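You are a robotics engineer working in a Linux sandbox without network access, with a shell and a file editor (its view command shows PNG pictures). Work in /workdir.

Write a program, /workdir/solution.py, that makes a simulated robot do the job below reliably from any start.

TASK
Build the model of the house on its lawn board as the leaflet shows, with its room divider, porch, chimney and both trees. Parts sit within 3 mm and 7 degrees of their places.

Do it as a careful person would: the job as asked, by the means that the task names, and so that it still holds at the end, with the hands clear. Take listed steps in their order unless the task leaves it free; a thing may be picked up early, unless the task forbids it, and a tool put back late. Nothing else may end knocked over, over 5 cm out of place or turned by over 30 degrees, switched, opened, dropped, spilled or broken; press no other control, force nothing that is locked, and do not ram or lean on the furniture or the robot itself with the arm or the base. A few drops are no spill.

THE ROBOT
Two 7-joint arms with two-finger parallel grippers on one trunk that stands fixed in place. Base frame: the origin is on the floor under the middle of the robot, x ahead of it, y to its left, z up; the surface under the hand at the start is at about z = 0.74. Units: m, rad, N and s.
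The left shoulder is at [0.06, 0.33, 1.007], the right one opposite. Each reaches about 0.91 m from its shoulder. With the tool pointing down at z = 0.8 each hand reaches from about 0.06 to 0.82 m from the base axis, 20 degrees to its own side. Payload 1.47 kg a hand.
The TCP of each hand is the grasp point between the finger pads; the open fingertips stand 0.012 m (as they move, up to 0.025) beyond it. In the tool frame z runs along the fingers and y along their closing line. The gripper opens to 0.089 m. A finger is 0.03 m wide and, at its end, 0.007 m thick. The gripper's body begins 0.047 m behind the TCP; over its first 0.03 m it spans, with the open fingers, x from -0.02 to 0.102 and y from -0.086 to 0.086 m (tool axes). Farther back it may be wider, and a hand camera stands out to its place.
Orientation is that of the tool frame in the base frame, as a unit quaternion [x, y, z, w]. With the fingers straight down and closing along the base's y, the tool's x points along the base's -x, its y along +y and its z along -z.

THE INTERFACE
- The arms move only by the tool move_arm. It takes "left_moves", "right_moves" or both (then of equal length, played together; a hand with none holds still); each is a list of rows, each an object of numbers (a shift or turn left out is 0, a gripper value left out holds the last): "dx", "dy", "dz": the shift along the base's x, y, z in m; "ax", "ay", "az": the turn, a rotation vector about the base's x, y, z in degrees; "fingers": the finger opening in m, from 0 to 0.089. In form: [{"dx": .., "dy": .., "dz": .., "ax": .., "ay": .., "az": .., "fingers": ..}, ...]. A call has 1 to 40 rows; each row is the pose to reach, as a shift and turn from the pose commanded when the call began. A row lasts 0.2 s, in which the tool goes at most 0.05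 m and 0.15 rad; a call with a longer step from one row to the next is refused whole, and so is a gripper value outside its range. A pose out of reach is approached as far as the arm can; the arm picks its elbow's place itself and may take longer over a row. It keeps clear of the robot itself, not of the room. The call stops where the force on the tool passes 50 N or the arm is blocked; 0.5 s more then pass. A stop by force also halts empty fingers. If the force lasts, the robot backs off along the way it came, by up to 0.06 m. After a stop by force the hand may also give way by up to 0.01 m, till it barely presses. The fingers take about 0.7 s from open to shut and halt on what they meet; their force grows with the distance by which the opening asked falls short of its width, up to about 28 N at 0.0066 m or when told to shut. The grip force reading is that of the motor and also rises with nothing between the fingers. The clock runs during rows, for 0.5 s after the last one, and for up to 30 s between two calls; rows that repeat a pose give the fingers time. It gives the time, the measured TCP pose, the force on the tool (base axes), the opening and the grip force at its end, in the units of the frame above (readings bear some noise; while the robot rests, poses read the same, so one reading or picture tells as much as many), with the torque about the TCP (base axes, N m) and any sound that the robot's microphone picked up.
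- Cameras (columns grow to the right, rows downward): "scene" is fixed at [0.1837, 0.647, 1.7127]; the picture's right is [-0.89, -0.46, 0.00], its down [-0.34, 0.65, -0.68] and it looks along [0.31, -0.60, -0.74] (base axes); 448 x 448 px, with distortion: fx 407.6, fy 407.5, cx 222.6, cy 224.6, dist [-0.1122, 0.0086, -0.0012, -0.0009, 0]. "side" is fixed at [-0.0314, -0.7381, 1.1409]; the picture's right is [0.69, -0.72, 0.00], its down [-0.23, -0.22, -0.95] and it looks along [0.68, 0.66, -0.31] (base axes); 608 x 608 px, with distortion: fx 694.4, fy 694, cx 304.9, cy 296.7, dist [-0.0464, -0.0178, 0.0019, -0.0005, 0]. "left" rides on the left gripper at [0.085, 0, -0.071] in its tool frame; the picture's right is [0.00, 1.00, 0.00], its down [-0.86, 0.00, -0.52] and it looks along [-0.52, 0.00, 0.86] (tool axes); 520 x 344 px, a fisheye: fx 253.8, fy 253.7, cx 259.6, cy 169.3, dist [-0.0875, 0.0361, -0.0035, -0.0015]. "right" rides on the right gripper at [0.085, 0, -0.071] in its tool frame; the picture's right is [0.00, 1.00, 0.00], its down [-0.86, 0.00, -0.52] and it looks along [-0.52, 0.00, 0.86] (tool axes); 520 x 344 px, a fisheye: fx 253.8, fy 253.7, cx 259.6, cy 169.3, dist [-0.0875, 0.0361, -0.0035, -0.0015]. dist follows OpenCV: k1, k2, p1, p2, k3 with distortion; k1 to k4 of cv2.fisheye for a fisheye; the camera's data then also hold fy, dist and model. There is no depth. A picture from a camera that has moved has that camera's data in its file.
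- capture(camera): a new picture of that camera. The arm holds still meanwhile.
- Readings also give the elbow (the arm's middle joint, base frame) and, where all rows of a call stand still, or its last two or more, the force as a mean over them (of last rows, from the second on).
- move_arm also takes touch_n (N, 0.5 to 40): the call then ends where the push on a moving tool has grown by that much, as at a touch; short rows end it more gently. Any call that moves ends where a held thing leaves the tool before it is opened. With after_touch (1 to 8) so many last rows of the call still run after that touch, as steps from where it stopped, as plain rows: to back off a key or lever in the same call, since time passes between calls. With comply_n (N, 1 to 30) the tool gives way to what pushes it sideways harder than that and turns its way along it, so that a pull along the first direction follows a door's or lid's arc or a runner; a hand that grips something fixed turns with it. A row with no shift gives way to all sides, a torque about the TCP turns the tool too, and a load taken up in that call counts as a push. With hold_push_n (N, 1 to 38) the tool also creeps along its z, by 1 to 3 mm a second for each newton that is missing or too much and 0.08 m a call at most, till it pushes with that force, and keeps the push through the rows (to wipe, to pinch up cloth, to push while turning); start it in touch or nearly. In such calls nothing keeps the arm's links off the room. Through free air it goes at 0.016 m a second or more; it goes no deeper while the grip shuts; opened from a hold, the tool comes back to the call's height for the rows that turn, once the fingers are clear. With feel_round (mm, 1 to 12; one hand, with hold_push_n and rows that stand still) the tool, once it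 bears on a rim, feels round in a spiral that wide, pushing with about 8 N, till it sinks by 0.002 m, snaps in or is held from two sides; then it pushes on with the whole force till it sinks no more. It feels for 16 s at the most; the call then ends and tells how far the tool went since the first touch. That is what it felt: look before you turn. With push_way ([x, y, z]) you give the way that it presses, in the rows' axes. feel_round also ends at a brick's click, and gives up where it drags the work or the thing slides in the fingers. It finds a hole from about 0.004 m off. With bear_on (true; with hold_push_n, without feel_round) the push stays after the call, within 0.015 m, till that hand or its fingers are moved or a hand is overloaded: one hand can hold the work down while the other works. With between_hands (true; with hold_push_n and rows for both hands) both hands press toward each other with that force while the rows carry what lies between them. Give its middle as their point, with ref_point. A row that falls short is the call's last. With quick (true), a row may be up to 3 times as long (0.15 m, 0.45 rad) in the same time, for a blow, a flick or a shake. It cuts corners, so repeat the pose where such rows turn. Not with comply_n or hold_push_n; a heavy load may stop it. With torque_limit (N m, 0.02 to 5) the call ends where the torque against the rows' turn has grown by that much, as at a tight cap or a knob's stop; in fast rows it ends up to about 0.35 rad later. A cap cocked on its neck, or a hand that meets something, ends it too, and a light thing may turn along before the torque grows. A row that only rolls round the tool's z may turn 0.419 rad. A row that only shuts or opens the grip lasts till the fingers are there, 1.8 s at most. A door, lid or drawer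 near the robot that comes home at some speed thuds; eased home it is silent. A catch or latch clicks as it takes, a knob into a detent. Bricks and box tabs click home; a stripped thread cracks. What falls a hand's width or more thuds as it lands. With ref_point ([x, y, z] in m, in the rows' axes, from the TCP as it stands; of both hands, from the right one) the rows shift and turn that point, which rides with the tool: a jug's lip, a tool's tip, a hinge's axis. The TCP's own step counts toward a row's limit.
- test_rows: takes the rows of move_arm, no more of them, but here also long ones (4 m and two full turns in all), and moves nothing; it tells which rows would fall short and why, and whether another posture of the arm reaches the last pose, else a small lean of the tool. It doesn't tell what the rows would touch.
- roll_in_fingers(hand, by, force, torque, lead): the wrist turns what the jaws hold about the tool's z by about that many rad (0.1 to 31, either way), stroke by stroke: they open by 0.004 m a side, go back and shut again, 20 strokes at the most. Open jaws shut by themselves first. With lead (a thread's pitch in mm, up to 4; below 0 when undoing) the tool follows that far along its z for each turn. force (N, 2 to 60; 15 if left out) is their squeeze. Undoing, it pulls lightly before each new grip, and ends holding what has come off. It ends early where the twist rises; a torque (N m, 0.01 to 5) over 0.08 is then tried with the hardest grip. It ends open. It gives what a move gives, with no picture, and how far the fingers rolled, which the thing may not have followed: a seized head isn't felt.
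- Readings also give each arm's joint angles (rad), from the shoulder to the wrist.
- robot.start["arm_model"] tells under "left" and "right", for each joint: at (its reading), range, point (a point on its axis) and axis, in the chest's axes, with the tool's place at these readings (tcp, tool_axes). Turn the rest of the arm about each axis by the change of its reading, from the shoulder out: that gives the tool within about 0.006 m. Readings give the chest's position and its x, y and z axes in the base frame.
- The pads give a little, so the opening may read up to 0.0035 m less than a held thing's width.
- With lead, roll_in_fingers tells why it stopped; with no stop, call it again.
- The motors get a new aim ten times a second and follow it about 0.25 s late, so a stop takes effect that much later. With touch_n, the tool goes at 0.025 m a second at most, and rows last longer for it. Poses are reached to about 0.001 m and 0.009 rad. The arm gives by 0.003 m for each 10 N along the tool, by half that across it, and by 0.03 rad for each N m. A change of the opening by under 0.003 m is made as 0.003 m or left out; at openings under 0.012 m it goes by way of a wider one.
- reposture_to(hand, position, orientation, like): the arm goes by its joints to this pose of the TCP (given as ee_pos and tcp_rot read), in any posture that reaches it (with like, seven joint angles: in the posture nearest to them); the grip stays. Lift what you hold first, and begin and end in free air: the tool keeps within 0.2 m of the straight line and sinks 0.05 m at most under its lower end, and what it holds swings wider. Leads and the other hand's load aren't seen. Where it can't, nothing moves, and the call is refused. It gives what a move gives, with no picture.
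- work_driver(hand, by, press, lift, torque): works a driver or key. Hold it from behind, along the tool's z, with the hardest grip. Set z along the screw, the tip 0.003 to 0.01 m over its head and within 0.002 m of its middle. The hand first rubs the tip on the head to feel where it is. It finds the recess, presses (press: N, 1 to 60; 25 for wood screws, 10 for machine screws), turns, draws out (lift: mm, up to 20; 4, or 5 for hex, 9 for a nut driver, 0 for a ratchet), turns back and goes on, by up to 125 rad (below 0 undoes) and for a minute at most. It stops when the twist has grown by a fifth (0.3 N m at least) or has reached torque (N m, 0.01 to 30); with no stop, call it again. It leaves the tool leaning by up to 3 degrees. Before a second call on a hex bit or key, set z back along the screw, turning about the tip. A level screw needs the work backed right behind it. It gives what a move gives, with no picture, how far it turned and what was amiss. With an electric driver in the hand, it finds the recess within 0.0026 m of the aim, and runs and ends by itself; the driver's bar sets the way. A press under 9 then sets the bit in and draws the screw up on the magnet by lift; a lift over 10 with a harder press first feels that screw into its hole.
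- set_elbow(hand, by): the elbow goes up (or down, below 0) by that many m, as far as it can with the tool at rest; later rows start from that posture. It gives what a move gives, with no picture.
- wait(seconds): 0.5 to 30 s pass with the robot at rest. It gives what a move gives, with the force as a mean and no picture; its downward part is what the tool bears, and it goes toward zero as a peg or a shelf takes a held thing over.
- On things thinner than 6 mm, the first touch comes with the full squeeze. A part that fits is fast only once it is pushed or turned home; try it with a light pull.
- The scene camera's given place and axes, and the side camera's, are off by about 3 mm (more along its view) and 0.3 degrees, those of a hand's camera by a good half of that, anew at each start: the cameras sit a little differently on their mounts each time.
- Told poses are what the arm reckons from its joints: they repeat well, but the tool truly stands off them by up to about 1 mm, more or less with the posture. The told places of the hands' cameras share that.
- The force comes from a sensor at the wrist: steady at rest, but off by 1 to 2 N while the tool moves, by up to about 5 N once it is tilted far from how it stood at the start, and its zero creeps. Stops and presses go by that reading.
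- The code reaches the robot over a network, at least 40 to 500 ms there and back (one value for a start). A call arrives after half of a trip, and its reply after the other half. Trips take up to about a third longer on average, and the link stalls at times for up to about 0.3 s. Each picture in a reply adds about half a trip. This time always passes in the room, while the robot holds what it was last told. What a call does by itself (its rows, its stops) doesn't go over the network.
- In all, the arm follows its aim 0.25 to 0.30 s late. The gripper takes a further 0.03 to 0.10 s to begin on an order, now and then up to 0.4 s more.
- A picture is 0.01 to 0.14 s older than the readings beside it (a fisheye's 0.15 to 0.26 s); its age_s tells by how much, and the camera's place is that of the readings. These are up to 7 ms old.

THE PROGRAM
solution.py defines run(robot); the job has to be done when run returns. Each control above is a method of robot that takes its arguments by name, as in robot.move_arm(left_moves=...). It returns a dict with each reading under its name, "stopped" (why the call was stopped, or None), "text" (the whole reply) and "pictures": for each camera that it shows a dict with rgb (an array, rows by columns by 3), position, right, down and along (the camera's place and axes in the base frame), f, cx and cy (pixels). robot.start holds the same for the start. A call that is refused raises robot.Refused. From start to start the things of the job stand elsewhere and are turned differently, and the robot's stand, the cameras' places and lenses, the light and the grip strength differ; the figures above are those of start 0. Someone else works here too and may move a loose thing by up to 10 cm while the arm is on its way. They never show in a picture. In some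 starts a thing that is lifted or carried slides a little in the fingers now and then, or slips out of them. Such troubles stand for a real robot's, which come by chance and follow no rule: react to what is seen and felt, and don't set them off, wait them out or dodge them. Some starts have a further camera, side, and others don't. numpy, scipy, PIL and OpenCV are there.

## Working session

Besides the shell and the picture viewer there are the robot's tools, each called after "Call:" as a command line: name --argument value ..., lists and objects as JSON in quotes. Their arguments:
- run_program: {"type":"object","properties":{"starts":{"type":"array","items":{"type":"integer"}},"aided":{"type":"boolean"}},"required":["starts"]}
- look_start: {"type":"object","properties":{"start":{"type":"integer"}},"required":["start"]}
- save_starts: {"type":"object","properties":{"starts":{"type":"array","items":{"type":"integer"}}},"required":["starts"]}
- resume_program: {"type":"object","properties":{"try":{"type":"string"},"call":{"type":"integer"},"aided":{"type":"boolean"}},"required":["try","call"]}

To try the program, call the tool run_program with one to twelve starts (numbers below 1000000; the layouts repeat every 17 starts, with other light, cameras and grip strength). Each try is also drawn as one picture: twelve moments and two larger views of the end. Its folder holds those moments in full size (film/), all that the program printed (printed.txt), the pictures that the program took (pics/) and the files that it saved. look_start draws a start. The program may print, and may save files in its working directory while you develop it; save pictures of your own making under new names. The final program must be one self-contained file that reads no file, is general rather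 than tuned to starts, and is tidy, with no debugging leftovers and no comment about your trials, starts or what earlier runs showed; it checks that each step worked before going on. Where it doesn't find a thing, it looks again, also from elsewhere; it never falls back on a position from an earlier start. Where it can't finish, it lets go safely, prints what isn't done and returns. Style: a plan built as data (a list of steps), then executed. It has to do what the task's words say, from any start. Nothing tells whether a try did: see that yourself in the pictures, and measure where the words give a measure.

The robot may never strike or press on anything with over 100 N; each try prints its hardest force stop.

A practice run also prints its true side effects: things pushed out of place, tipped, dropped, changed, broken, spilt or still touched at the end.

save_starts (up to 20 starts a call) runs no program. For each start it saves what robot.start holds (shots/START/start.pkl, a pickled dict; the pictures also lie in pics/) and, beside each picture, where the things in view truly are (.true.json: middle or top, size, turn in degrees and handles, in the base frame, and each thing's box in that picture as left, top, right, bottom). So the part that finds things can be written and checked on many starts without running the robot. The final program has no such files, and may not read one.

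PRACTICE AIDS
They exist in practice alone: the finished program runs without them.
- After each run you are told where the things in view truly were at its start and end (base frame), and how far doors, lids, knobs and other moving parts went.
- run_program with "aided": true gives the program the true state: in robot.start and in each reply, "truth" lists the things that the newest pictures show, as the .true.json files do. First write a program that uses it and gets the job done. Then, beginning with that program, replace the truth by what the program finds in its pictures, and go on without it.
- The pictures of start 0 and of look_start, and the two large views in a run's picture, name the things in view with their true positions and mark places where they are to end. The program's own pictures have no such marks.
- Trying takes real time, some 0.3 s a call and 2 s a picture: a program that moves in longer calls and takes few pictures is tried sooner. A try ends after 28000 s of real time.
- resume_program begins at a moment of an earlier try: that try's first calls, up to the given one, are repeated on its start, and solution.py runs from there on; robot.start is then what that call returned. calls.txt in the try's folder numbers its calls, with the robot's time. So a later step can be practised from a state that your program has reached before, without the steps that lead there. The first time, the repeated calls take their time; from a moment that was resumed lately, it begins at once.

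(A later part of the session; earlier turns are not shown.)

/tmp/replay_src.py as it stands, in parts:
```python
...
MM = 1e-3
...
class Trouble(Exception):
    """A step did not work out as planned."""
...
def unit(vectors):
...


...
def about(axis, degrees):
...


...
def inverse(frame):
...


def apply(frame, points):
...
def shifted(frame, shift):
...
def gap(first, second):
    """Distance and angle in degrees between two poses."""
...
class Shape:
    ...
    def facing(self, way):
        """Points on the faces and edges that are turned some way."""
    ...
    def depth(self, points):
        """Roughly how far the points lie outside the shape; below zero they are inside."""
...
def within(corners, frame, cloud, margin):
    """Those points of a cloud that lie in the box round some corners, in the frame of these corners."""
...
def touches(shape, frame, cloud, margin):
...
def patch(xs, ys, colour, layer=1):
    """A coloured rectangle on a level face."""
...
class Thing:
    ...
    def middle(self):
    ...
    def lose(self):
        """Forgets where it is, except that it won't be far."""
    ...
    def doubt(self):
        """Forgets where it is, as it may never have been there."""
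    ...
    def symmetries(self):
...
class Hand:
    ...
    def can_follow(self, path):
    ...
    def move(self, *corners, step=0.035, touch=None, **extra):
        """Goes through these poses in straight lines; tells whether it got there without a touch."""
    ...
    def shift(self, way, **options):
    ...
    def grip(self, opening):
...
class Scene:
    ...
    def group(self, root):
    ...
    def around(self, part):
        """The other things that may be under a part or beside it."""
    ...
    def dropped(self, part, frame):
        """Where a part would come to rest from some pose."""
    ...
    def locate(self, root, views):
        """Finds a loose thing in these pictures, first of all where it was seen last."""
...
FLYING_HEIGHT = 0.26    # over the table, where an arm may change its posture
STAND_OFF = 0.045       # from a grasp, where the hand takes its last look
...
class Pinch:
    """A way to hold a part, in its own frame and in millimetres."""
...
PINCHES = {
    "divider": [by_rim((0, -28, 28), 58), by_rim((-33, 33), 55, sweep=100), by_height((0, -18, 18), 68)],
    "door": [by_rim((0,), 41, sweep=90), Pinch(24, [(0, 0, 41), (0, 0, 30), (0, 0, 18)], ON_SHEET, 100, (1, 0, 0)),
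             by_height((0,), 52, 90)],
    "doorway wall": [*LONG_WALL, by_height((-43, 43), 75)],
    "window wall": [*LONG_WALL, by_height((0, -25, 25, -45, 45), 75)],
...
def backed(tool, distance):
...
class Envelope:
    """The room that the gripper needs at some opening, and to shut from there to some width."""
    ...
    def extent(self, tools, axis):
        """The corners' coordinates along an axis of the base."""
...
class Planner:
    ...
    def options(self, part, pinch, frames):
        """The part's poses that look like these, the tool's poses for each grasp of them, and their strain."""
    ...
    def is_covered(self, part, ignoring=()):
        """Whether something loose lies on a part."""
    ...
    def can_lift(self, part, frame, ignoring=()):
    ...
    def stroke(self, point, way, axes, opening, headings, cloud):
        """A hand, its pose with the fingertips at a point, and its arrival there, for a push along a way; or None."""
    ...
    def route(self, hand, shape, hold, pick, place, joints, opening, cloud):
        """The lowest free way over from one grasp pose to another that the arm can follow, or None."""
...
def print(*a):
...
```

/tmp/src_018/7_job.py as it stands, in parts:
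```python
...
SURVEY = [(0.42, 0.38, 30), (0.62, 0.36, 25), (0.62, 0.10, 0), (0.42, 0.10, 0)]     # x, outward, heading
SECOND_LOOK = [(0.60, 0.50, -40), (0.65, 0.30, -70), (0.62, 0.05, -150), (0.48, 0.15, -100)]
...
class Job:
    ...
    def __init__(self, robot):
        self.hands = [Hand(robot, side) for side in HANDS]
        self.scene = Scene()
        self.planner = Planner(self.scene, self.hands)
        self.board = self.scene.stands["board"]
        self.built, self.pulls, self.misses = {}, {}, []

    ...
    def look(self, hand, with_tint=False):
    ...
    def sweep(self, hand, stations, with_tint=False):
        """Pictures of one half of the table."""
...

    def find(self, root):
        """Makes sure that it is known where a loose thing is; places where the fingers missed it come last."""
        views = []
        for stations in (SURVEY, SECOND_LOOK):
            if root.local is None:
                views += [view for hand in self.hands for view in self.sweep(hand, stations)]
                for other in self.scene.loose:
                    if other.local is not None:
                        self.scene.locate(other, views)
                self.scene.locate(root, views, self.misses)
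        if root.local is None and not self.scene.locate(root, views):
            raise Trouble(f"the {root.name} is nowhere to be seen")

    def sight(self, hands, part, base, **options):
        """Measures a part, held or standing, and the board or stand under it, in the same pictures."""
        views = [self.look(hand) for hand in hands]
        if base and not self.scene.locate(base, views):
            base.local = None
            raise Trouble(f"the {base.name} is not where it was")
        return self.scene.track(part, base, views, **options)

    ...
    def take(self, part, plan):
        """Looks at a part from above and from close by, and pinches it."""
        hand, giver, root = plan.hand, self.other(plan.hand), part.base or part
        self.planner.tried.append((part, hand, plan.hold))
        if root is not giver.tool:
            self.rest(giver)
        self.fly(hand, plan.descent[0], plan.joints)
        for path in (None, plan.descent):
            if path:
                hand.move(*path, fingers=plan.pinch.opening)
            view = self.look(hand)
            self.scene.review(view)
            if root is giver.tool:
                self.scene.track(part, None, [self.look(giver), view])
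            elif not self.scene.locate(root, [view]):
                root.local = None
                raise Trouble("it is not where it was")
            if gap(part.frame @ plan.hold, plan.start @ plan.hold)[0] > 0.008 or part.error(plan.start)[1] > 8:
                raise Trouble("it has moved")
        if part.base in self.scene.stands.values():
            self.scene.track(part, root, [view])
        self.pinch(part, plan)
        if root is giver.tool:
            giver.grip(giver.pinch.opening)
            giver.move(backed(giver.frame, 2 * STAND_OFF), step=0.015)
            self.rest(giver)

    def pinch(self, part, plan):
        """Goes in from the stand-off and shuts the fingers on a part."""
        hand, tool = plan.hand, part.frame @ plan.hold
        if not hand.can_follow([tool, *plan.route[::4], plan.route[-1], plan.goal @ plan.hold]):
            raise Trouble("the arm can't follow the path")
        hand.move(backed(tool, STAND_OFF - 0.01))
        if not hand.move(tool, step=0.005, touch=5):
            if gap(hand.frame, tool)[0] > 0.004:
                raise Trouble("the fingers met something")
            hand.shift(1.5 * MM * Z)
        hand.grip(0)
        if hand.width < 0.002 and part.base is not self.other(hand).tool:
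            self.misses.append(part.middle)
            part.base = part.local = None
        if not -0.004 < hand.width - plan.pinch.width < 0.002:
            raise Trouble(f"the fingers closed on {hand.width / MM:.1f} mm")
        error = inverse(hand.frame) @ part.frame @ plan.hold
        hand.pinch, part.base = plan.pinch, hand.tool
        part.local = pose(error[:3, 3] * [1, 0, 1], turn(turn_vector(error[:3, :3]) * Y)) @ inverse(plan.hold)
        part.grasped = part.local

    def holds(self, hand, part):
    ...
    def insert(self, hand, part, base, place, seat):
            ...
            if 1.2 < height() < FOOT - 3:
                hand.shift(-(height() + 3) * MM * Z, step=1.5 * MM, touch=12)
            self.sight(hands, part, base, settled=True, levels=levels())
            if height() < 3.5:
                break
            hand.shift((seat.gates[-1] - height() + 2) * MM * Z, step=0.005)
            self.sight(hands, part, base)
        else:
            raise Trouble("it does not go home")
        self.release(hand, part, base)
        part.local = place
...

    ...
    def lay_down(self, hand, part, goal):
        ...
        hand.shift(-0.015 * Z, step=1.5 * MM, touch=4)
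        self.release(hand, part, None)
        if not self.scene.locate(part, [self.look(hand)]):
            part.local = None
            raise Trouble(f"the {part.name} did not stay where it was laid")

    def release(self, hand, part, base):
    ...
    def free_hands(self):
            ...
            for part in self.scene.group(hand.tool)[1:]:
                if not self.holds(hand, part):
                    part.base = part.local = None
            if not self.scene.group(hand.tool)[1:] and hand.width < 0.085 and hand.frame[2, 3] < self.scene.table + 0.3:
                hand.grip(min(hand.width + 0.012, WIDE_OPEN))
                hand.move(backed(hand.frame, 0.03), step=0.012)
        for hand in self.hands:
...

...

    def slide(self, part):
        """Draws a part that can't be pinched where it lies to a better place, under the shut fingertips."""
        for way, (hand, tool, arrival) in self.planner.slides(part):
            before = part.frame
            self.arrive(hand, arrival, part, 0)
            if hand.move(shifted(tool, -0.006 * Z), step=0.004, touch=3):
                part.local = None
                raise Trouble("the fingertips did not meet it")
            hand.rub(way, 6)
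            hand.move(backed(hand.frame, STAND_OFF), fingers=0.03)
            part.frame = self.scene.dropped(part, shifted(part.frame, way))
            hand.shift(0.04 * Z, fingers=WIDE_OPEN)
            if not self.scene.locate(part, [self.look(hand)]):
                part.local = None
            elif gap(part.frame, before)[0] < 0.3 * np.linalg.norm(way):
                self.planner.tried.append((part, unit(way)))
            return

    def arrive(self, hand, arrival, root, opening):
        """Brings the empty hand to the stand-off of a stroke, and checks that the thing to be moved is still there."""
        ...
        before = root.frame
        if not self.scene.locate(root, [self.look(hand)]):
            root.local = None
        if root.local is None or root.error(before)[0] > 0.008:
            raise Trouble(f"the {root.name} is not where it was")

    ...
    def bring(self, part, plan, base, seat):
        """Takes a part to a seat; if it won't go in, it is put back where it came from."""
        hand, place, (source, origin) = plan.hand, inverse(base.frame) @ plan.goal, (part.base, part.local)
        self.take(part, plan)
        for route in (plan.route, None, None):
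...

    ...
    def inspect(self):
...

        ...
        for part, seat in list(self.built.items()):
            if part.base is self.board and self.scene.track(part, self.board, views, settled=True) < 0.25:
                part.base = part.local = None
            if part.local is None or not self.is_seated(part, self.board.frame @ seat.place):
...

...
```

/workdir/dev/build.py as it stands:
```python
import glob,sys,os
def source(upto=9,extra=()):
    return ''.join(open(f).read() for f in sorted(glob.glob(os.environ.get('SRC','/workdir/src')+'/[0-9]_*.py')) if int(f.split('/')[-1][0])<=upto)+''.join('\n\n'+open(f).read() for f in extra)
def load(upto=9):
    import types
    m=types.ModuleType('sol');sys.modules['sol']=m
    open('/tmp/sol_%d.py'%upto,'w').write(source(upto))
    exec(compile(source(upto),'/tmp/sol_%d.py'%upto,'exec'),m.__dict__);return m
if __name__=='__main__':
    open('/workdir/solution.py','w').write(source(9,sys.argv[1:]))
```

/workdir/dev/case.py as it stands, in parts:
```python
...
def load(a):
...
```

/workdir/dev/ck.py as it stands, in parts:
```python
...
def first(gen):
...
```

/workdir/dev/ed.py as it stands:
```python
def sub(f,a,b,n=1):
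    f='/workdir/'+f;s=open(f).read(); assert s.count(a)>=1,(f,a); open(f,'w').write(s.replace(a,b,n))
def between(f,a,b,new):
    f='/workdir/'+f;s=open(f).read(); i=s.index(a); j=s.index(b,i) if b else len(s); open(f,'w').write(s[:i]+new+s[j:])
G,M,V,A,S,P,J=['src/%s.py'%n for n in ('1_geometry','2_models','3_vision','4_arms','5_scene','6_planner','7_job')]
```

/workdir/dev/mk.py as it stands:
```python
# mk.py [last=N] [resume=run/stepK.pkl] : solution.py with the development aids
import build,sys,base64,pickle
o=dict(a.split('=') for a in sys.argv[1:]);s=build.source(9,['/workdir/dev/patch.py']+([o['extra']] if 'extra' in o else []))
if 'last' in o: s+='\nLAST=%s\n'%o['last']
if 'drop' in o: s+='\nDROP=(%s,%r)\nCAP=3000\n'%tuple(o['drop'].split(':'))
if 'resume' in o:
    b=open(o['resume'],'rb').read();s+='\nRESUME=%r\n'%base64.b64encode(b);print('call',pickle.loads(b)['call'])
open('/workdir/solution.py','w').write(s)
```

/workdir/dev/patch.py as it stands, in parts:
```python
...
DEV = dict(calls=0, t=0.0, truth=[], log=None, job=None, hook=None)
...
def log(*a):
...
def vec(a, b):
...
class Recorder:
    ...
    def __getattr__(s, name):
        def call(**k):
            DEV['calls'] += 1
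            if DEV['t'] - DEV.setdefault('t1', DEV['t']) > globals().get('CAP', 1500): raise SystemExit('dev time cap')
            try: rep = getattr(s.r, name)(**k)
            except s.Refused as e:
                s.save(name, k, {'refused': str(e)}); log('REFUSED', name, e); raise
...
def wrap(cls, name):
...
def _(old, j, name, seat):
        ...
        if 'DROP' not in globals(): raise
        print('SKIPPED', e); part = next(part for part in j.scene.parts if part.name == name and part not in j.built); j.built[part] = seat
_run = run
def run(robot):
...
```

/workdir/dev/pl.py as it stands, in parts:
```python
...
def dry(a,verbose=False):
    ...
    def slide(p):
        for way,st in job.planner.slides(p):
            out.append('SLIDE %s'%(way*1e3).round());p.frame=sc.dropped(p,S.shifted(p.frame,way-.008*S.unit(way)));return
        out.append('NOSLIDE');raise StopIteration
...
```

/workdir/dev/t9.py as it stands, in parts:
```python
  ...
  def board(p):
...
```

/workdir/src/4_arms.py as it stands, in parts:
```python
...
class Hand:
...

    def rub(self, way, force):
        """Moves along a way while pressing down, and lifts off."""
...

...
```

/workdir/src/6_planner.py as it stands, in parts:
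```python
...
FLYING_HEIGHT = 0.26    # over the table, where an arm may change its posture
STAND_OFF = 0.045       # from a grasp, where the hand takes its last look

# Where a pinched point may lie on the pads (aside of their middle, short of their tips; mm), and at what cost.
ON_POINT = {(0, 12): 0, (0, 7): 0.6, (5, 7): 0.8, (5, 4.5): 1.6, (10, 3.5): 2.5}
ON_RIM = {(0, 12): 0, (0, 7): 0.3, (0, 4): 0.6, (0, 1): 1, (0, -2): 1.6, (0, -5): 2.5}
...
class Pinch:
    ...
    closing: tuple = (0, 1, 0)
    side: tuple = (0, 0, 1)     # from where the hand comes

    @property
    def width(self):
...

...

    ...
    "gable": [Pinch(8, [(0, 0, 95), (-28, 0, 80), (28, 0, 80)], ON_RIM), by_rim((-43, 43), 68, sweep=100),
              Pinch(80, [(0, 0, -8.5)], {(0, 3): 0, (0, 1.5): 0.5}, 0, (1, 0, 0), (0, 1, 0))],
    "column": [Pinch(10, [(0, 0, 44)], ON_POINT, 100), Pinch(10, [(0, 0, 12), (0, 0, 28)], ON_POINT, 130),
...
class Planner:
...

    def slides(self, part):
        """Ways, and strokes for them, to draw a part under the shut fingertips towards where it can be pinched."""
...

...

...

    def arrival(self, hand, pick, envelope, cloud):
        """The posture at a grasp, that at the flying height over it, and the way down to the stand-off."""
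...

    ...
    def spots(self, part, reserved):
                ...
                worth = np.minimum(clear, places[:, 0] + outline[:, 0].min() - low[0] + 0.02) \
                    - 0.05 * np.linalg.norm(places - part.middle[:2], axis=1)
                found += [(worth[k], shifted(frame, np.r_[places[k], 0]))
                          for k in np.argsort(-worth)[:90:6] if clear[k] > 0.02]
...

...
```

```bash
cd /workdir; grep -h -B6 "  rub" runs/01[5-8]_*/log.txt | grep "move.* 3$" | sed 's/ \+/ /g' | cut -c1-150 | head -24; echo; grep -h -B1 "  grip [lr] 0 " runs/01[48]_*/log.txt | grep "move . by \[ *-\?0\. *-\?0\. *1.5\]" | wc -l;  grep -h -B3 "  grip [lr] 0 " runs/01[48]_*/log.txt | grep -B1 -A1 "move . by \[ *-\?0\. *-\?0\. *1.5\]" | sed 's/ \+/ /g' | cut -c1-150 | head -20
```

```text
 253 477 move l by [ 1. 1.3 -50.4] err [ 0.4 -0.7 5.1 0.2 0.2 0.3] F [0.3, 0.3, -0.4] w0.0 3
 96 202 move r by [ -1.2 0.9 -50.6] err [-0.6 1. 3.9 -0.2 -0.2 -0.4] F [0.5, 0.0, 0.4] w0.0 3
 900 1540 move r by [ 0.2 -0. -51.5] err [-0.2 0. 3.5 0. -0.3 -0.2] F [0.3, -0.5, 0.7] w0.0 3
 911 1588 move r by [ 0.1 -0.3 -50.7] err [1.1 0. 3.5 0.1 0.2 0.1] F [0.3, -0.8, 0.8] w0.0 3
 922 1636 move r by [ 0.6 0.4 -50.7] err [ 0.2 0.1 3.3 0.1 -0.1 -0.4] F [0.7, -0.8, 0.9] w0.0 3
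 939 1731 move r by [ 0.5 -0.2 -51.2] err [ 1.1 0.1 3.4 0. -0.1 -0. ] F [0.3, -1.0, 0.7] w0.0 3
 950 1782 move r by [ -0.8 0.2 -50.4] err [-0.3 0.2 3.4 -0.1 -0.1 -0. ] F [0.0, -0.8, 0.5] w0.0 3
 61 149 move l by [ -0.4 0.6 -50.6] err [-0.1 -0. 9.7 0.2 0.1 0. ] F [-0.6, 0.3, 0.6] w0.0 3
 597 1093 move l by [ 0.8 -0.4 -51. ] err [ 0.5 -0.5 3.6 0.1 -0.1 -0. ] F [1.0, 0.5, -0.1] w0.0 3
 608 1140 move l by [ 0.8 -0.2 -50.5] err [ 1.1 -0.6 3.6 -0.4 0.1 -0. ] F [1.4, 0.3, 0.0] w0.0 3
 619 1186 move l by [ 0.1 -0.2 -50.9] err [ 1.1 0.5 3.7 -0.4 0.2 -0. ] F [0.9, 0.1, 0.2] w0.0 3
 630 1232 move l by [ 0.5 0. -51.3] err [ 0.3 -0.8 3.9 -0.4 0.3 -0. ] F [1.1, 0.2, -0.1] w0.0 3
 641 1278 move l by [ -0.1 -0.3 -50.8] err [ 0.7 -0.2 3.7 -0.5 -0.1 -0.2] F [0.9, 0.2, 0.1] w0.0 3
 652 1325 move l by [ -0.2 -0.2 -51.2] err [ 1. -0.2 3.8 -0.2 -0.1 -0.3] F [0.7, 0.4, 0.1] w0.0 3
 663 1372 move l by [ 0.5 -0.9 -50.9] err [ 1.5 -0.6 3.9 -0.2 0.2 0.1] F [0.9, 0.2, 0.5] w0.0 3
 674 1418 move l by [ 0.4 -0. -50.6] err [ 0.5 0. 3.8 -0.2 -0.2 -0.3] F [1.2, 0.5, 0.3] w0.0 3
 685 1464 move l by [ 0.5 -0.2 -51.3] err [ 0.5 -0.1 3.9 -0.1 -0.1 0.2] F [1.4, 0.5, -0.2] w0.0 3
 291 503 move l by [ 0.1 -1.1 -50.9] err [-0.7 0.1 5.7 -0.3 -0.3 0.2] F [-0.3, -1.1, 1.0] w0.0 3
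 346 634 move l by [ -0.3 1.3 -51.2] err [ 0.6 -0.9 4.6 -0.3 -0.4 -0. ] F [-0.3, -0.3, 0.8] w0.0 3
 377 708 move l by [ -0. 0.3 -51. ] err [ 0.8 -1. 5.1 -0.1 -0.3 -0.4] F [0.1, -0.5, 1.2] w0.0 3
 408 787 move l by [ 0.5 0.8 -51.2] err [ 0.2 -0.9 4.7 0. -0.2 0. ] F [0.1, -0.5, 1.0] w0.0 3
 439 864 move l by [ -0. -1.2 -50.7] err [ 0.7 -0.6 5. -0.1 -0.2 0.1] F [0.0, -0.3, 1.0] w0.0 3
 452 895 move l by [ 0.3 -0.2 -51.9] err [ 1.3 -0.5 5.1 -0. -0.2 -0.1] F [0.3, -0.5, 0.7] w0.0 3
 482 971 move l by [ -0. -1.1 -51.4] err [-0.3 -0.6 4.8 -0.2 -0.5 -0.1] F [0.1, -0.1, 1.4] w0.0 3

1
 223 405 move l by [ -0.3 -10.5 -33.9] err [ 0.2 1.2 3.7 0.1 -0. -0.1] F [-0.5, -0.1, 1.2] w88.7 5
 224 406 move l by [0. 0. 1.5] err [-0.1 0.2 -0.4 -0.1 0. -0. ] F [-0.2, -0.1, -0.1] w88.7 
 225 408 grip l 0 w0.0 F [-1.6, -0.9, 7.1]
```

```bash
cd /workdir/dev; export OMP_NUM_THREADS=1 OPENBLAS_NUM_THREADS=1; python3 - <<'EOF'
from ed import *
# ---- arms
sub(A,'''    def rub(self, way, force):''','''    def approach(self, goal):
        """Goes gently to a pose that is close to the table or the work."""
        if not self.move(goal, step=0.005, touch=5):
            if gap(self.frame, goal)[0] > 0.004:
                raise Trouble("the fingers met something")
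            self.shift(1.5 * MM * Z)

    def rub(self, way, force):''')
# ---- planner
sub(P,'(10, 3.5): 2.5}','(10, 3.5): 2.5, (12.5, 2.5): 3.5}')
sub(P,'''    side: tuple = (0, 0, 1)     # from where the hand comes
''','''    side: tuple = (0, 0, 1)     # from where the hand comes
    snug: tuple = (0, 0, 0)     # a last step of the open fingers, up against a shoulder of the part
''')
sub(P,'Pinch(80, [(0, 0, -8.5)], {(0, 3): 0, (0, 1.5): 0.5}, 0, (1, 0, 0), (0, 1, 0))','Pinch(80, [(0, 0, -10.5)], {(0, 3): 0, (0, 1.5): 0.5}, 0, (1, 0, 0), (0, 1, 0), (0, 0, 5.5))')
between(P,'''    def slides(self, part):''','''    def arrival(''','''    def room(self, part, frame, cloud):
        """How far a part at some pose is from the points of a cloud that stand up beside it, 5 cm at most."""
        beside = cloud[cloud[:, 2] > apply(frame, part.shape.hull)[:, 2].min() + 3 * MM]
        return part.shape.depth(within(part.shape.hull, frame, beside, 0.05)).min(initial=0.05)

    def escapes(self, part, cloud):
        """Ways along which a part could slide to where it has more room, the most promising first."""
        low, high = np.sort([*self.scene.area, part.middle[:2]], axis=0)[::2]
        stands = [thing for thing in self.scene.around(part) if thing.name in self.scene.stands]
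        ways, found = [stand.frame[:3, :3] @ about(Z, degrees) @ X for degrees in range(0, 360, 45)
                       for stand in stands or [self.scene.stands["board"]]], []
        for way in ways:
            tries = sum(whose == [part] and way @ old > 0.9 for *whose, old in self.tried)
            for length in np.arange(0.01, 0.165, 0.01):
                end = part.middle + length * way
                if np.any((end[:2] < low - MM) | (end[:2] > high + MM)) \\
                        or touches(part.shape, shifted(part.frame, length * way + 3 * MM * Z), cloud, -2.5 * MM):
                    break
                if round(100 * length) in (2, 3, 5, 8, 12, 16):
                    frame = self.scene.dropped(part, shifted(part.frame, (length - 0.005) * way))
                    cost = 0.1 * length + 0.2 * max(end[0] - 0.62, 0) + 0.025 * tries - self.room(part, frame, cloud)
                    found.append((cost, length * way, frame))
        found.sort(key=lambda each: each[0])
        for sure in (True, False):
            yield from (way for _, way, frame in found[:10 if sure else None] if not sure or self.can_lift(part, frame))

    def contacts(self, part, way):
        """Where the shut fingertips may start, beside a part or on it, how far short of it, and turned how far."""
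        way, centre = unit(way), apply(part.frame, part.shape.centre)
        points = apply(part.frame, part.shape.cloud)
        points = points[np.abs((points - centre) @ np.cross(Z, way)) < 0.015]
        for height, (half, turns) in itertools.product(PUSHING_HEIGHTS, ((0.007, (90, -90)), (0.015, (0, 180)))):
            level = self.scene.table + height * MM
            if np.any(points[:, 2] > level + 4 * MM):
                back = ((points[points[:, 2] > level] - centre) @ way).min() - half - 0.006
                yield np.r_[(centre + back * way)[:2], level], 0.006, turns
        top = apply(part.frame, part.shape.facing(part.frame[2, :3]))
        point = top[np.argmin(np.linalg.norm((top - centre)[:, :2], axis=1) - 0.1 * top[:, 2])]
        for aside in (0 * X, X, -X, Y, -Y):
            yield point + 0.005 * aside, 0, (90, -90, 0, 180)

    def slides(self, part):
        """Ways to slide a part that can't be pinched, the fingertips' run-up (none from above), and their stroke."""
        cloud, axes = self.scene.cloud(without=[part]), self.scene.stands["board"].frame[:3, :3]
        for way in self.escapes(part, cloud):
            bearing = np.degrees(np.arctan2(-way @ axes[:, 0], way @ axes[:, 1]))
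            for point, run_up, turns in self.contacts(part, way):
                if stroke := self.stroke(point, way + run_up * unit(way), axes, 0, np.add(turns, bearing), cloud):
                    yield way, run_up, stroke

''')
sub(P,'''STAND_OFF = 0.045       # from a grasp, where the hand takes its last look
''','''STAND_OFF = 0.045       # from a grasp, where the hand takes its last look
PUSHING_HEIGHTS = (0.5, 6, 12, 19, 21, 30, 45)      # of the fingertips over the table, in mm
''')
sub(P,'''                    - 0.05 * np.linalg.norm(places - part.middle[:2], axis=1)
''','''                    - 0.05 * np.linalg.norm(places - part.middle[:2], axis=1) - 0.2 * np.maximum(places[:, 0] - 0.62, 0)
''')
# ---- job
sub(J,"self.built, self.pulls, self.misses = {}, {}, []","self.built, self.pulls = {}, {}")
between(J,'''    def find(self, root):''','''    def sight(''','''    def find(self, root):
        """Makes sure that it is known where a loose thing is."""
        views = []
        for stations in (SURVEY, SECOND_LOOK):
            if root.local is None:
                views += [view for hand in self.hands for view in self.sweep(hand, stations)]
                for other in self.scene.loose:
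                    if other.local is not None:
                        self.scene.locate(other, views)
                self.scene.locate(root, views)
        if root.local is None:
            raise Trouble(f"the {root.name} is nowhere to be seen")

''')
sub(J,'''                root.local = None
                raise Trouble("it is not where it was")''','''                root.doubt()
                raise Trouble("it is not where it was")''')
between(J,'''    def pinch(self, part, plan):''','''        if not -0.004 <''','''    def pinch(self, part, plan):
        """Goes in from the stand-off and shuts the fingers on a part."""
        hand, tool, handed = plan.hand, part.frame @ plan.hold, part.base is self.other(plan.hand).tool
        if not hand.can_follow([tool] if handed else [tool, *plan.route[::4], plan.route[-1], plan.goal @ plan.hold]):
            raise Trouble("the arm can't follow the path")
        hand.move(backed(tool, STAND_OFF - 0.01))
        hand.approach(tool)
        clearance = Envelope(plan.pinch.opening, 0).extent(tool, 2).min() - apply(part.frame, part.shape.hull)[:, 2].min()
        if part.base is None and clearance < 0.007 and plan.pinch.across < 30:
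            hand.hover(clearance)
            part.frame = shifted(part.frame, (hand.frame - tool)[2, 3] * Z)
        if any(plan.pinch.snug):
            step = part.frame[:3, :3] @ plan.pinch.snug * MM
            hand.shift(step, step=1.5 * MM, touch=4)
            part.frame = shifted(part.frame, (hand.frame - tool)[:3, 3] - 0.6 * step)
        hand.grip(0)
        if hand.width < 0.002 and not handed:
            part.doubt()
''')
sub(A,'''    def rub(self, way, force):''','''    def hover(self, height):
        """Feels for the surface that should be this far under the fingertips, and goes to that height over it."""
        start = self.frame
        missed = self.shift(-(height + 0.003) * Z, step=1.5 * MM, touch=3)
        self.move(start if missed else shifted(self.frame, height * Z))

    def rub(self, way, force):''')
sub(J,'''            part.base = part.local = None
            raise Trouble("it did not stay in its place")''','''            part.lose()
            raise Trouble("it did not stay in its place")''')
sub(J,'''        else:
            raise Trouble("it does not go home")''','''        else:
            hand.shift((seat.gates[0] + 5 - height()) * MM * Z, step=0.005)
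            raise Trouble("it does not go home")''')
sub(J,'''            part.local = None
            raise Trouble(f"the {part.name} did not stay where it was laid")''','''            part.lose()
            raise Trouble(f"the {part.name} did not stay where it was laid")''')
between(J,'''                if not self.holds(hand, part):
                    part.base = part.local = None''','''                hand.grip(min(''','''                if not self.holds(hand, part):
                    part.lose()
            is_low = hand.frame[2, 3] < self.scene.table + FLYING_HEIGHT
            if is_low and hand.width < 0.085 and not self.scene.group(hand.tool)[1:]:
''')
sub(J,'''        self.release(hand, part, None)
        part.local = None

    def persist''','''        self.release(hand, part, None)
        part.lose()

    def persist''')
between(J,'''    def slide(self, part):''','''    def arrive(''','''    def slide(self, part):
        """Pushes or draws a part that can't be pinched where it lies to a better place, with the shut fingertips."""
        for way, run_up, (hand, tool, arrival) in self.planner.slides(part):
            self.planner.tried.append((part, unit(way)))
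            self.arrive(hand, arrival, part, 0)
            part.lose()
            if run_up:
                hand.approach(tool)
                hand.shift(way + run_up * unit(way), step=0.005, touch=4)
                hand.shift(-0.003 * unit(way))
            elif not hand.move(shifted(tool, -0.006 * Z), step=0.004, touch=3):
                hand.rub(way, 6)
            hand.move(backed(hand.frame, STAND_OFF))
            return
        part.doubt()

''')
sub(J,'''        if not self.scene.locate(root, [self.look(hand)]):
            root.local = None
        if root.local is None or''','''        if not self.scene.locate(root, [self.look(hand)]):
            root.doubt()
        if root.local is None or''')
sub(J,'''        hand, place, (source, origin) = plan.hand, inverse(base.frame) @ plan.goal, (part.base, part.local)
''','''        hand, source, origin = plan.hand, part.base, part.local
        place = min(seat.place @ part.symmetries(), key=lambda each: gap(base.frame @ each, plan.goal)[1])
''')
sub(J,'''        if not hand.move(tool, step=0.005, touch=5):
            raise Trouble("the fingers met something")
        hand.shift((distance''','''        hand.approach(tool)
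        hand.shift((distance''')
sub(J,'''settled=True) < 0.25:
                part.base = part.local = None''','''settled=True) < 0.25:
                part.lose()''')
sub('dev/pl.py',"for way,st in job.planner.slides(p):\n            out.append('SLIDE %s'%(way*1e3).round());p.frame=sc.dropped(p,S.shifted(p.frame,way-.008*S.unit(way)));return","for way,run,st in job.planner.slides(p):\n            out.append('%s %s z%.0f'%('PUSH' if run else 'RUB',(way*1e3).round()[:2],(st[1][2,3]-.025-sc.table)*1e3));p.frame=sc.dropped(p,S.shifted(p.frame,way-.004*S.unit(way)));return")
EOF
grep -n "local = None" ../src/7_job.py; (timeout 500 python3 pl.py 18.2:896 18.7:584 18.8:286 18.8:333 > /tmp/p0.txt 2>&1 &); timeout 500 python3 pl.py 18.8:57 18.7:56 18.0:248 18.12:414 18.7:742 18.3:542 2>&1 | cut -c1-330; sleep 10; cut -c1-330 /tmp/p0.txt
```

```text
134:            base.local = None
559:            stand.local = None
572:                self.board.local = None
18.8:57 divider 0s BRING divider l w8 t0/0 s0.71/0.81 hold[ 0.  0. 72.]
18.7:56 divider 9s RUB [-77.  20.] z20 | HAND l w68 t0/45 s0.47/0.61 hold[-18.  17.  34.] | BRING divider r w8 t46/10 s0.75/0.91 hold[35.  0. 68.]
18.0:248 gable 8s PUSH [-35.  35.] z23 | HAND l w80 t1/45 s0.76/0.57 hold[  0.  13. -10.] | BRING gable r w8 t45/0 s0.61/0.89 hold[  0.   0. 109.]
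18.12:414 canopy 0s BRING canopy l w80 t0/0 s0.87/0.92 hold[ 0.  0. 18.]
18.7:742 gable 0s NOSLIDE
18.3:542 canopy 0s BRING canopy r w80 t1/0 s0.79/0.79 hold[ 0.  0. 14.]
18.2:896 column 18s LAY column l w64 t21/0 s0.72/0.68 hold[-21.  -2.  32.] tilt90 | BRING column l w10 t40/50 s0.65/0.66 hold[-22.  13.  49.]
18.7:584 gable 0s NOSLIDE
18.8:286 gable 9s PUSH [-21.  21.] z17 | HAND l w80 t0/45 s0.70/0.56 hold[  0. -15. -10.] | BRING gable r w8 t45/0 s0.60/0.86 hold[  0.   0. 109.]
```

```bash
cd /workdir/dev; export OMP_NUM_THREADS=1 OPENBLAS_NUM_THREADS=1; cut -c1-330 /tmp/p0.txt | tail -1; python3 case.py 18.7:584 18.7:742 18.8:333 18.7:56 18.8:286
```

```text
18.8:286 gable 9s PUSH [-21.  21.] z17 | HAND l w80 t0/45 s0.70/0.56 hold[  0. -15. -10.] | BRING gable r w8 t45/0 s0.60/0.86 hold[  0.   0. 109.]
18.7:584 gable [728. 267. 803.] tilt 40 true [ 2. -1.  1.] 41
18.7:742 gable [728. 267. 803.] tilt 40 true [ 2. -1.  1.] 41
18.8:333 gable [705. 300. 760.] tilt 101 true [0. 0. 1.] 101
18.7:56 divider [519. 292. 756.] tilt 111 true [ 2. -0.  0.] 111
18.8:286 gable [611. 271. 760.] tilt 74 true [ 0.  1. -0.] 73
```

View /workdir/view/a.png

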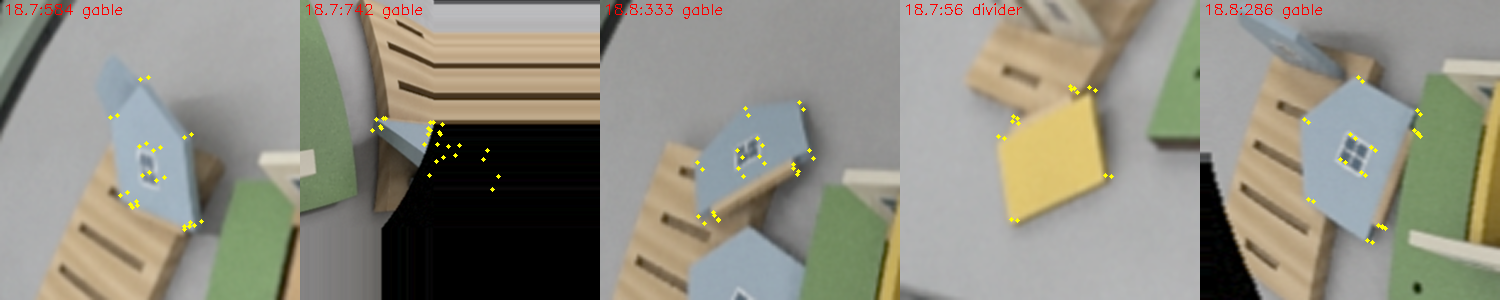

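```bash
cd /workdir/dev; export OMP_NUM_THREADS=1 OPENBLAS_NUM_THREADS=1; cat > x.py <<'EOF'
import numpy as np,time,sys,signal,cProfile,pstats
from case import load,S,desc
job,part,goal,c=load('18.7:584');pl=job.planner;sc=job.scene
print('covered',pl.is_covered(part),[(p.name,p.middle.round(3)) for p in sc.strays],'lift',pl.can_lift(part,part.frame),'area',sc.area.round(2).tolist(),'board',job.board.middle.round(3))
for pinch in S.PINCHES['gable']:
    a=pl.options(part,pinch,[part.frame])[2];b=pl.options(part,pinch,[S.shifted(part.frame,0.2*S.Z-.1*S.X)])[2]
    print(pinch.across,a.shape,np.isfinite(a.min(axis=2)).sum(axis=1),np.isfinite(b.min(axis=2)).sum(axis=1),np.isfinite(a.min(axis=2)+b.min(axis=2)).sum(axis=1))
print(len(list(pl.escapes(part,sc.cloud(without=[part])))))
import pl as P
def stop(*a): raise KeyboardInterrupt
signal.signal(signal.SIGALRM,stop);signal.alarm(100);pr=cProfile.Profile();pr.enable()
try: print(P.dry('18.8:333'))
except KeyboardInterrupt: pass
pr.disable();pstats.Stats(pr).sort_stats('cumtime').print_stats(24)
EOF
python3 x.py 2>&1 | cut -c1-170 | grep -v '^$'
```

```text
covered False [('divider', array([0.535, 0.524, 0.744])), ('gable', array([0.728, 0.267, 0.803])), ('roof', array([ 0.677, -0.308,  0.772])), ('canopy', array([0.474, 0.0
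8 (2, 396, 2) [0 0] [0 0] [0 0]
8 (2, 504, 2) [0 0] [216 204] [0 0]
80 (2, 4, 2) [0 0] [4 0] [0 0]
0
(<sol.Thing object at 0x7f54eb6bf850>, ['PUSH [-12.  16.] z2', 'PUSH [ 6. 50.] z21', 'HAND l w80 t0/45 s0.79/0.56 hold[ -0.  13. -11.]', 'BRING gable r w8 t46/10 s0.50/0.
         37008151 function calls (36989699 primitive calls) in 39.122 seconds
   Ordered by: cumulative time
   List reduced from 383 to 24 due to restriction <24>
   ncalls  tottime  percall  cumtime  percall filename:lineno(function)
    13/11    0.001    0.000   37.866    3.442 /tmp/sol_7.py:1932(unblock)
      270    0.005    0.000   37.368    0.138 /tmp/sol_7.py:1373(transfers)
      7/6    0.000    0.000   37.245    6.207 /tmp/sol_7.py:1959(lay_anew)
      439    0.071    0.000   37.206    0.085 /tmp/sol_7.py:1381(transfers_by)
       12    0.002    0.000   36.573    3.048 /tmp/sol_7.py:1424(detours)
      321    0.302    0.001   24.946    0.078 /tmp/sol_7.py:1528(route)
     2338    1.761    0.001   21.126    0.009 /tmp/sol_7.py:826(follow)
   125499    2.017    0.000    8.580    0.000 /tmp/sol_7.py:38(turn_vector)
    24207    0.029    0.000    8.107    0.000 /tmp/sol_7.py:1306(hits)
    31884    6.284    0.000    7.543    0.000 /tmp/sol_7.py:203(within)
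29533/13980    0.060    0.000    7.477    0.001 {built-in method builtins.any}
    89685    3.158    0.000    6.925    0.000 /tmp/sol_7.py:818(forward)
     3704    0.016    0.000    4.949    0.001 /tmp/sol_7.py:1390(is_free)
    17284    0.008    0.000    4.861    0.000 /tmp/sol_7.py:1393(<genexpr>)
   417037    1.633    0.000    3.574    0.000 /tmp/sol_7.py:1308(<genexpr>)
     7653    0.011    0.000    3.230    0.000 /tmp/sol_7.py:213(touches)
      948    0.009    0.000    3.072    0.003 /tmp/sol_7.py:841(posture)
  1705507    2.685    0.000    2.685    0.000 {method 'reduce' of 'numpy.ufunc' objects}
      335    0.002    0.000    2.137    0.006 /tmp/sol_7.py:1518(arrival)
    34147    0.226    0.000    2.102    0.000 /tmp/sol_7.py:68(between)
```

```bash
cd /workdir/dev; export OMP_NUM_THREADS=1 OPENBLAS_NUM_THREADS=1; python3 - <<'EOF'
from ed import *
between(P,'''        for way in ways:
            tries =''','''    def contacts(''','''        for way in ways:
            doubt = 0.025 * sum(whose == [part] and way @ old > 0.9 for *whose, old in self.tried)
            for length in np.arange(1, 17) / 100:
                end = part.middle + length * way
                if np.any((end[:2] < low - MM) | (end[:2] > high + MM)):
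                    break
                if touches(part.shape, shifted(part.frame, length * way + 3 * MM * Z), cloud, -2.5 * MM):
                    found.append((0.1 + doubt + 0.02 * way[0], 0.04 * way, None))     # a nudge may still free it
                    break
                if length in (0.02, 0.03, 0.05, 0.08, 0.12, 0.16):
                    frame = self.scene.dropped(part, shifted(part.frame, (length - 0.005) * way))
                    cost = 0.1 * length + 0.2 * max(end[0] - 0.62, 0) - self.room(part, frame, cloud)
                    found.append((cost + doubt, length * way, frame))
        found.sort(key=lambda each: each[0])
        yield from (way for _, way, frame in found[:10] if frame is not None and self.can_lift(part, frame))
        yield from (way for _, way, _ in found)

''')
sub(P,'(0.5, 6, 12, 19, 21, 30, 45)','(0.5, 6, 12, 19, 21, 30, 45, 60, 80)')
sub('dev/patch.py',"raise SystemExit('dev time cap')\n","raise SystemExit('dev time cap')\n            if time.time() - DEV['t0'] > globals().get('REAL', 3300): raise SystemExit('dev real time cap')\n")
sub('dev/patch.py',"""        print('SKIPPED', e); part = next(part for part in j.scene.parts if part.name == name and part not in j.built); j.built[part] = seat
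""","""        raise SystemExit('GAVE UP %s' % e)
""")
open('/workdir/dev/patch.py','a').write('''@wrap(Planner, 'route')
def _(old, *a):
    if 't0' in DEV and time.time() - DEV['t0'] > globals().get('REAL', 3300): raise SystemExit('dev real time cap')
    return old(*a)
@wrap(Job, 'find')
def _(old, j, root):
    try: return old(j, root)
    except Trouble as e:
        if 'DROP' in globals() and 'nowhere' in str(e): raise SystemExit(str(e))
        raise
@wrap(Hand, 'hover')
def _(old, h, height):
    a = h.frame; old(h, height); log('  hover', '%.1f' % (height / MM), vec(a, h.frame)[:3])
''')
EOF
(timeout 570 python3 pl.py 0/2 '018*' > /tmp/p0.txt 2>&1 &); timeout 570 python3 pl.py 1/2 '018*' > /tmp/p1.txt 2>&1; sleep 3; cat /tmp/p0.txt /tmp/p1.txt | sed 's/ hold\[[^]]*\]//g; s/ s[0-9.]*\/[0-9.]*//g' | sort -V | cut -c1-200 | uniq -f3 | head -70
```

```text
18.0:215 gable 3s HAND l w80 t18/45 | BRING gable r w8 t45/0
18.0:248 gable 7s PUSH [-35.  35.] z23 | HAND l w80 t1/45 | BRING gable r w8 t45/0
18.0:258 gable 3s HAND l w80 t17/45 | BRING gable r w8 t45/0
18.0:289 gable 2s PUSH [-40.  -0.] z2 | PUSH [-40.  -0.] z2 | RUB [-35.  35.] z10
18.0:340 gable 2s PUSH [-40.   0.] z2 | PUSH [-40.   0.] z2 | RUB [-35.  36.] z10
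18.2:92 door 6s RUB [-20.  -0.] z26 | LAY fir l w34 t13/11 tilt101 | LAY canopy r w80 t0/0 tilt0 | BRING door r w8 t40/50
18.2:102 door 2s LAY door l w52 t0/0 tilt90 | BRING door r w8 t50/40
18.2:317 window wall 5s LAY window wall l w75 t20/90 tilt90 | BRING window wall l w8 t50/40
18.2:415 gable 7s HAND l w80 t0/45 | BRING gable r w8 t46/10
18.2:896 column 18s LAY column l w64 t21/0 tilt90 | BRING column l w10 t40/50
18.2:917 column 13s LAY column r w10 t6/0 tilt90 | BRING column r w10 t40/50
18.2:928 column 11s LAY column r w10 t21/20 tilt90 | BRING column r w10 t40/50
18.2:934 column 6s LAY column r w10 t6/0 tilt90 | BRING column r w10 t40/50
18.2:945 column 7s LAY column r w10 t12/10 tilt90 | BRING column r w10 t40/50
18.2:956 column 17s RUB [-29.  28.] z27 | NOSLIDE
18.2:972 column 21s RUB [14. 14.] z27 | NOSLIDE
18.3:328 column 8s RUB [-20.   0.] z12 | RUB [ -0. -20.] z16 | PUSH [-14.  14.] z7
18.3:358 canopy 0s BRING maple r w38 t0/0 | BRING canopy r w80 t0/0
18.3:455 canopy 48s LAY canopy l w10 t67/30 tilt90 | BRING canopy l w80 t40/50
18.3:1147 column 5s PUSH [ 0. 20.] z3 | NOSLIDE
18.5:68 divider 32s HAND l w68 t0/45 | BRING divider r w8 t46/10
18.5:103 divider 9s HAND l w68 t0/45 | BRING divider r w8 t48/20
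18.5:461 door 20s BRING maple r w38 t0/0 | LAY door r w24 t0/0 tilt90 | BRING door r w24 t30/60
18.7:56 divider 10s RUB [-77.  20.] z20 | HAND l w68 t0/45 | BRING divider r w8 t46/10
18.7:66 divider 6s HAND l w68 t0/45 | BRING divider r w8 t46/10
18.7:180 divider 8s HAND l w68 t0/45 | BRING divider r w8 t69/60
18.7:270 divider 9s HAND l w68 t0/45 | BRING divider r w8 t46/10
18.7:584 gable 12s RUB [-40.   0.] z65 | RUB [-77.  20.] z40 | HAND l w80 t0/45 | BRING gable r w8 t46/10
18.12:106 door 1s LAY door r w24 t0/0 tilt90 | BRING door l w24 t50/40
18.12:644 fir 3s LAY fir r w34 t6/1 tilt101 | BRING fir r w34 t51/50
```

```bash
cd /workdir/dev; export OMP_NUM_THREADS=1 OPENBLAS_NUM_THREADS=1; rm -rf /tmp/src_019; cp -r ../src /tmp/src_019; python3 mk.py drop=0.25:all && python3 -m pyflakes ../solution.py 2>/dev/null | grep -v "'_'\|redefinition" | head; timeout 100 python3 replay.py 18.12 upto=60 2>&1 | tail -3; tail -3 /tmp/replay.txt | cut -c1-150
```

```text
  58   120   move l by [-0.6 -0.2 -0.6] err [-0.6 -0.6 -0.5  0.   0.   0. ] F [0.0, -0.2, -0.4] w8.0 
  59   124    text move_arm stopped in row 13 (left hand): the force on the tool changed by as much as was asked; the commanded pose now lies on the r
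  59   124   move l by [  0.    0.  -17.5] err [ 0.  -0.1  5.4  0.1 -0.5  0.1] F [-0.1, 0.0, 0.6] w8.0 7
```

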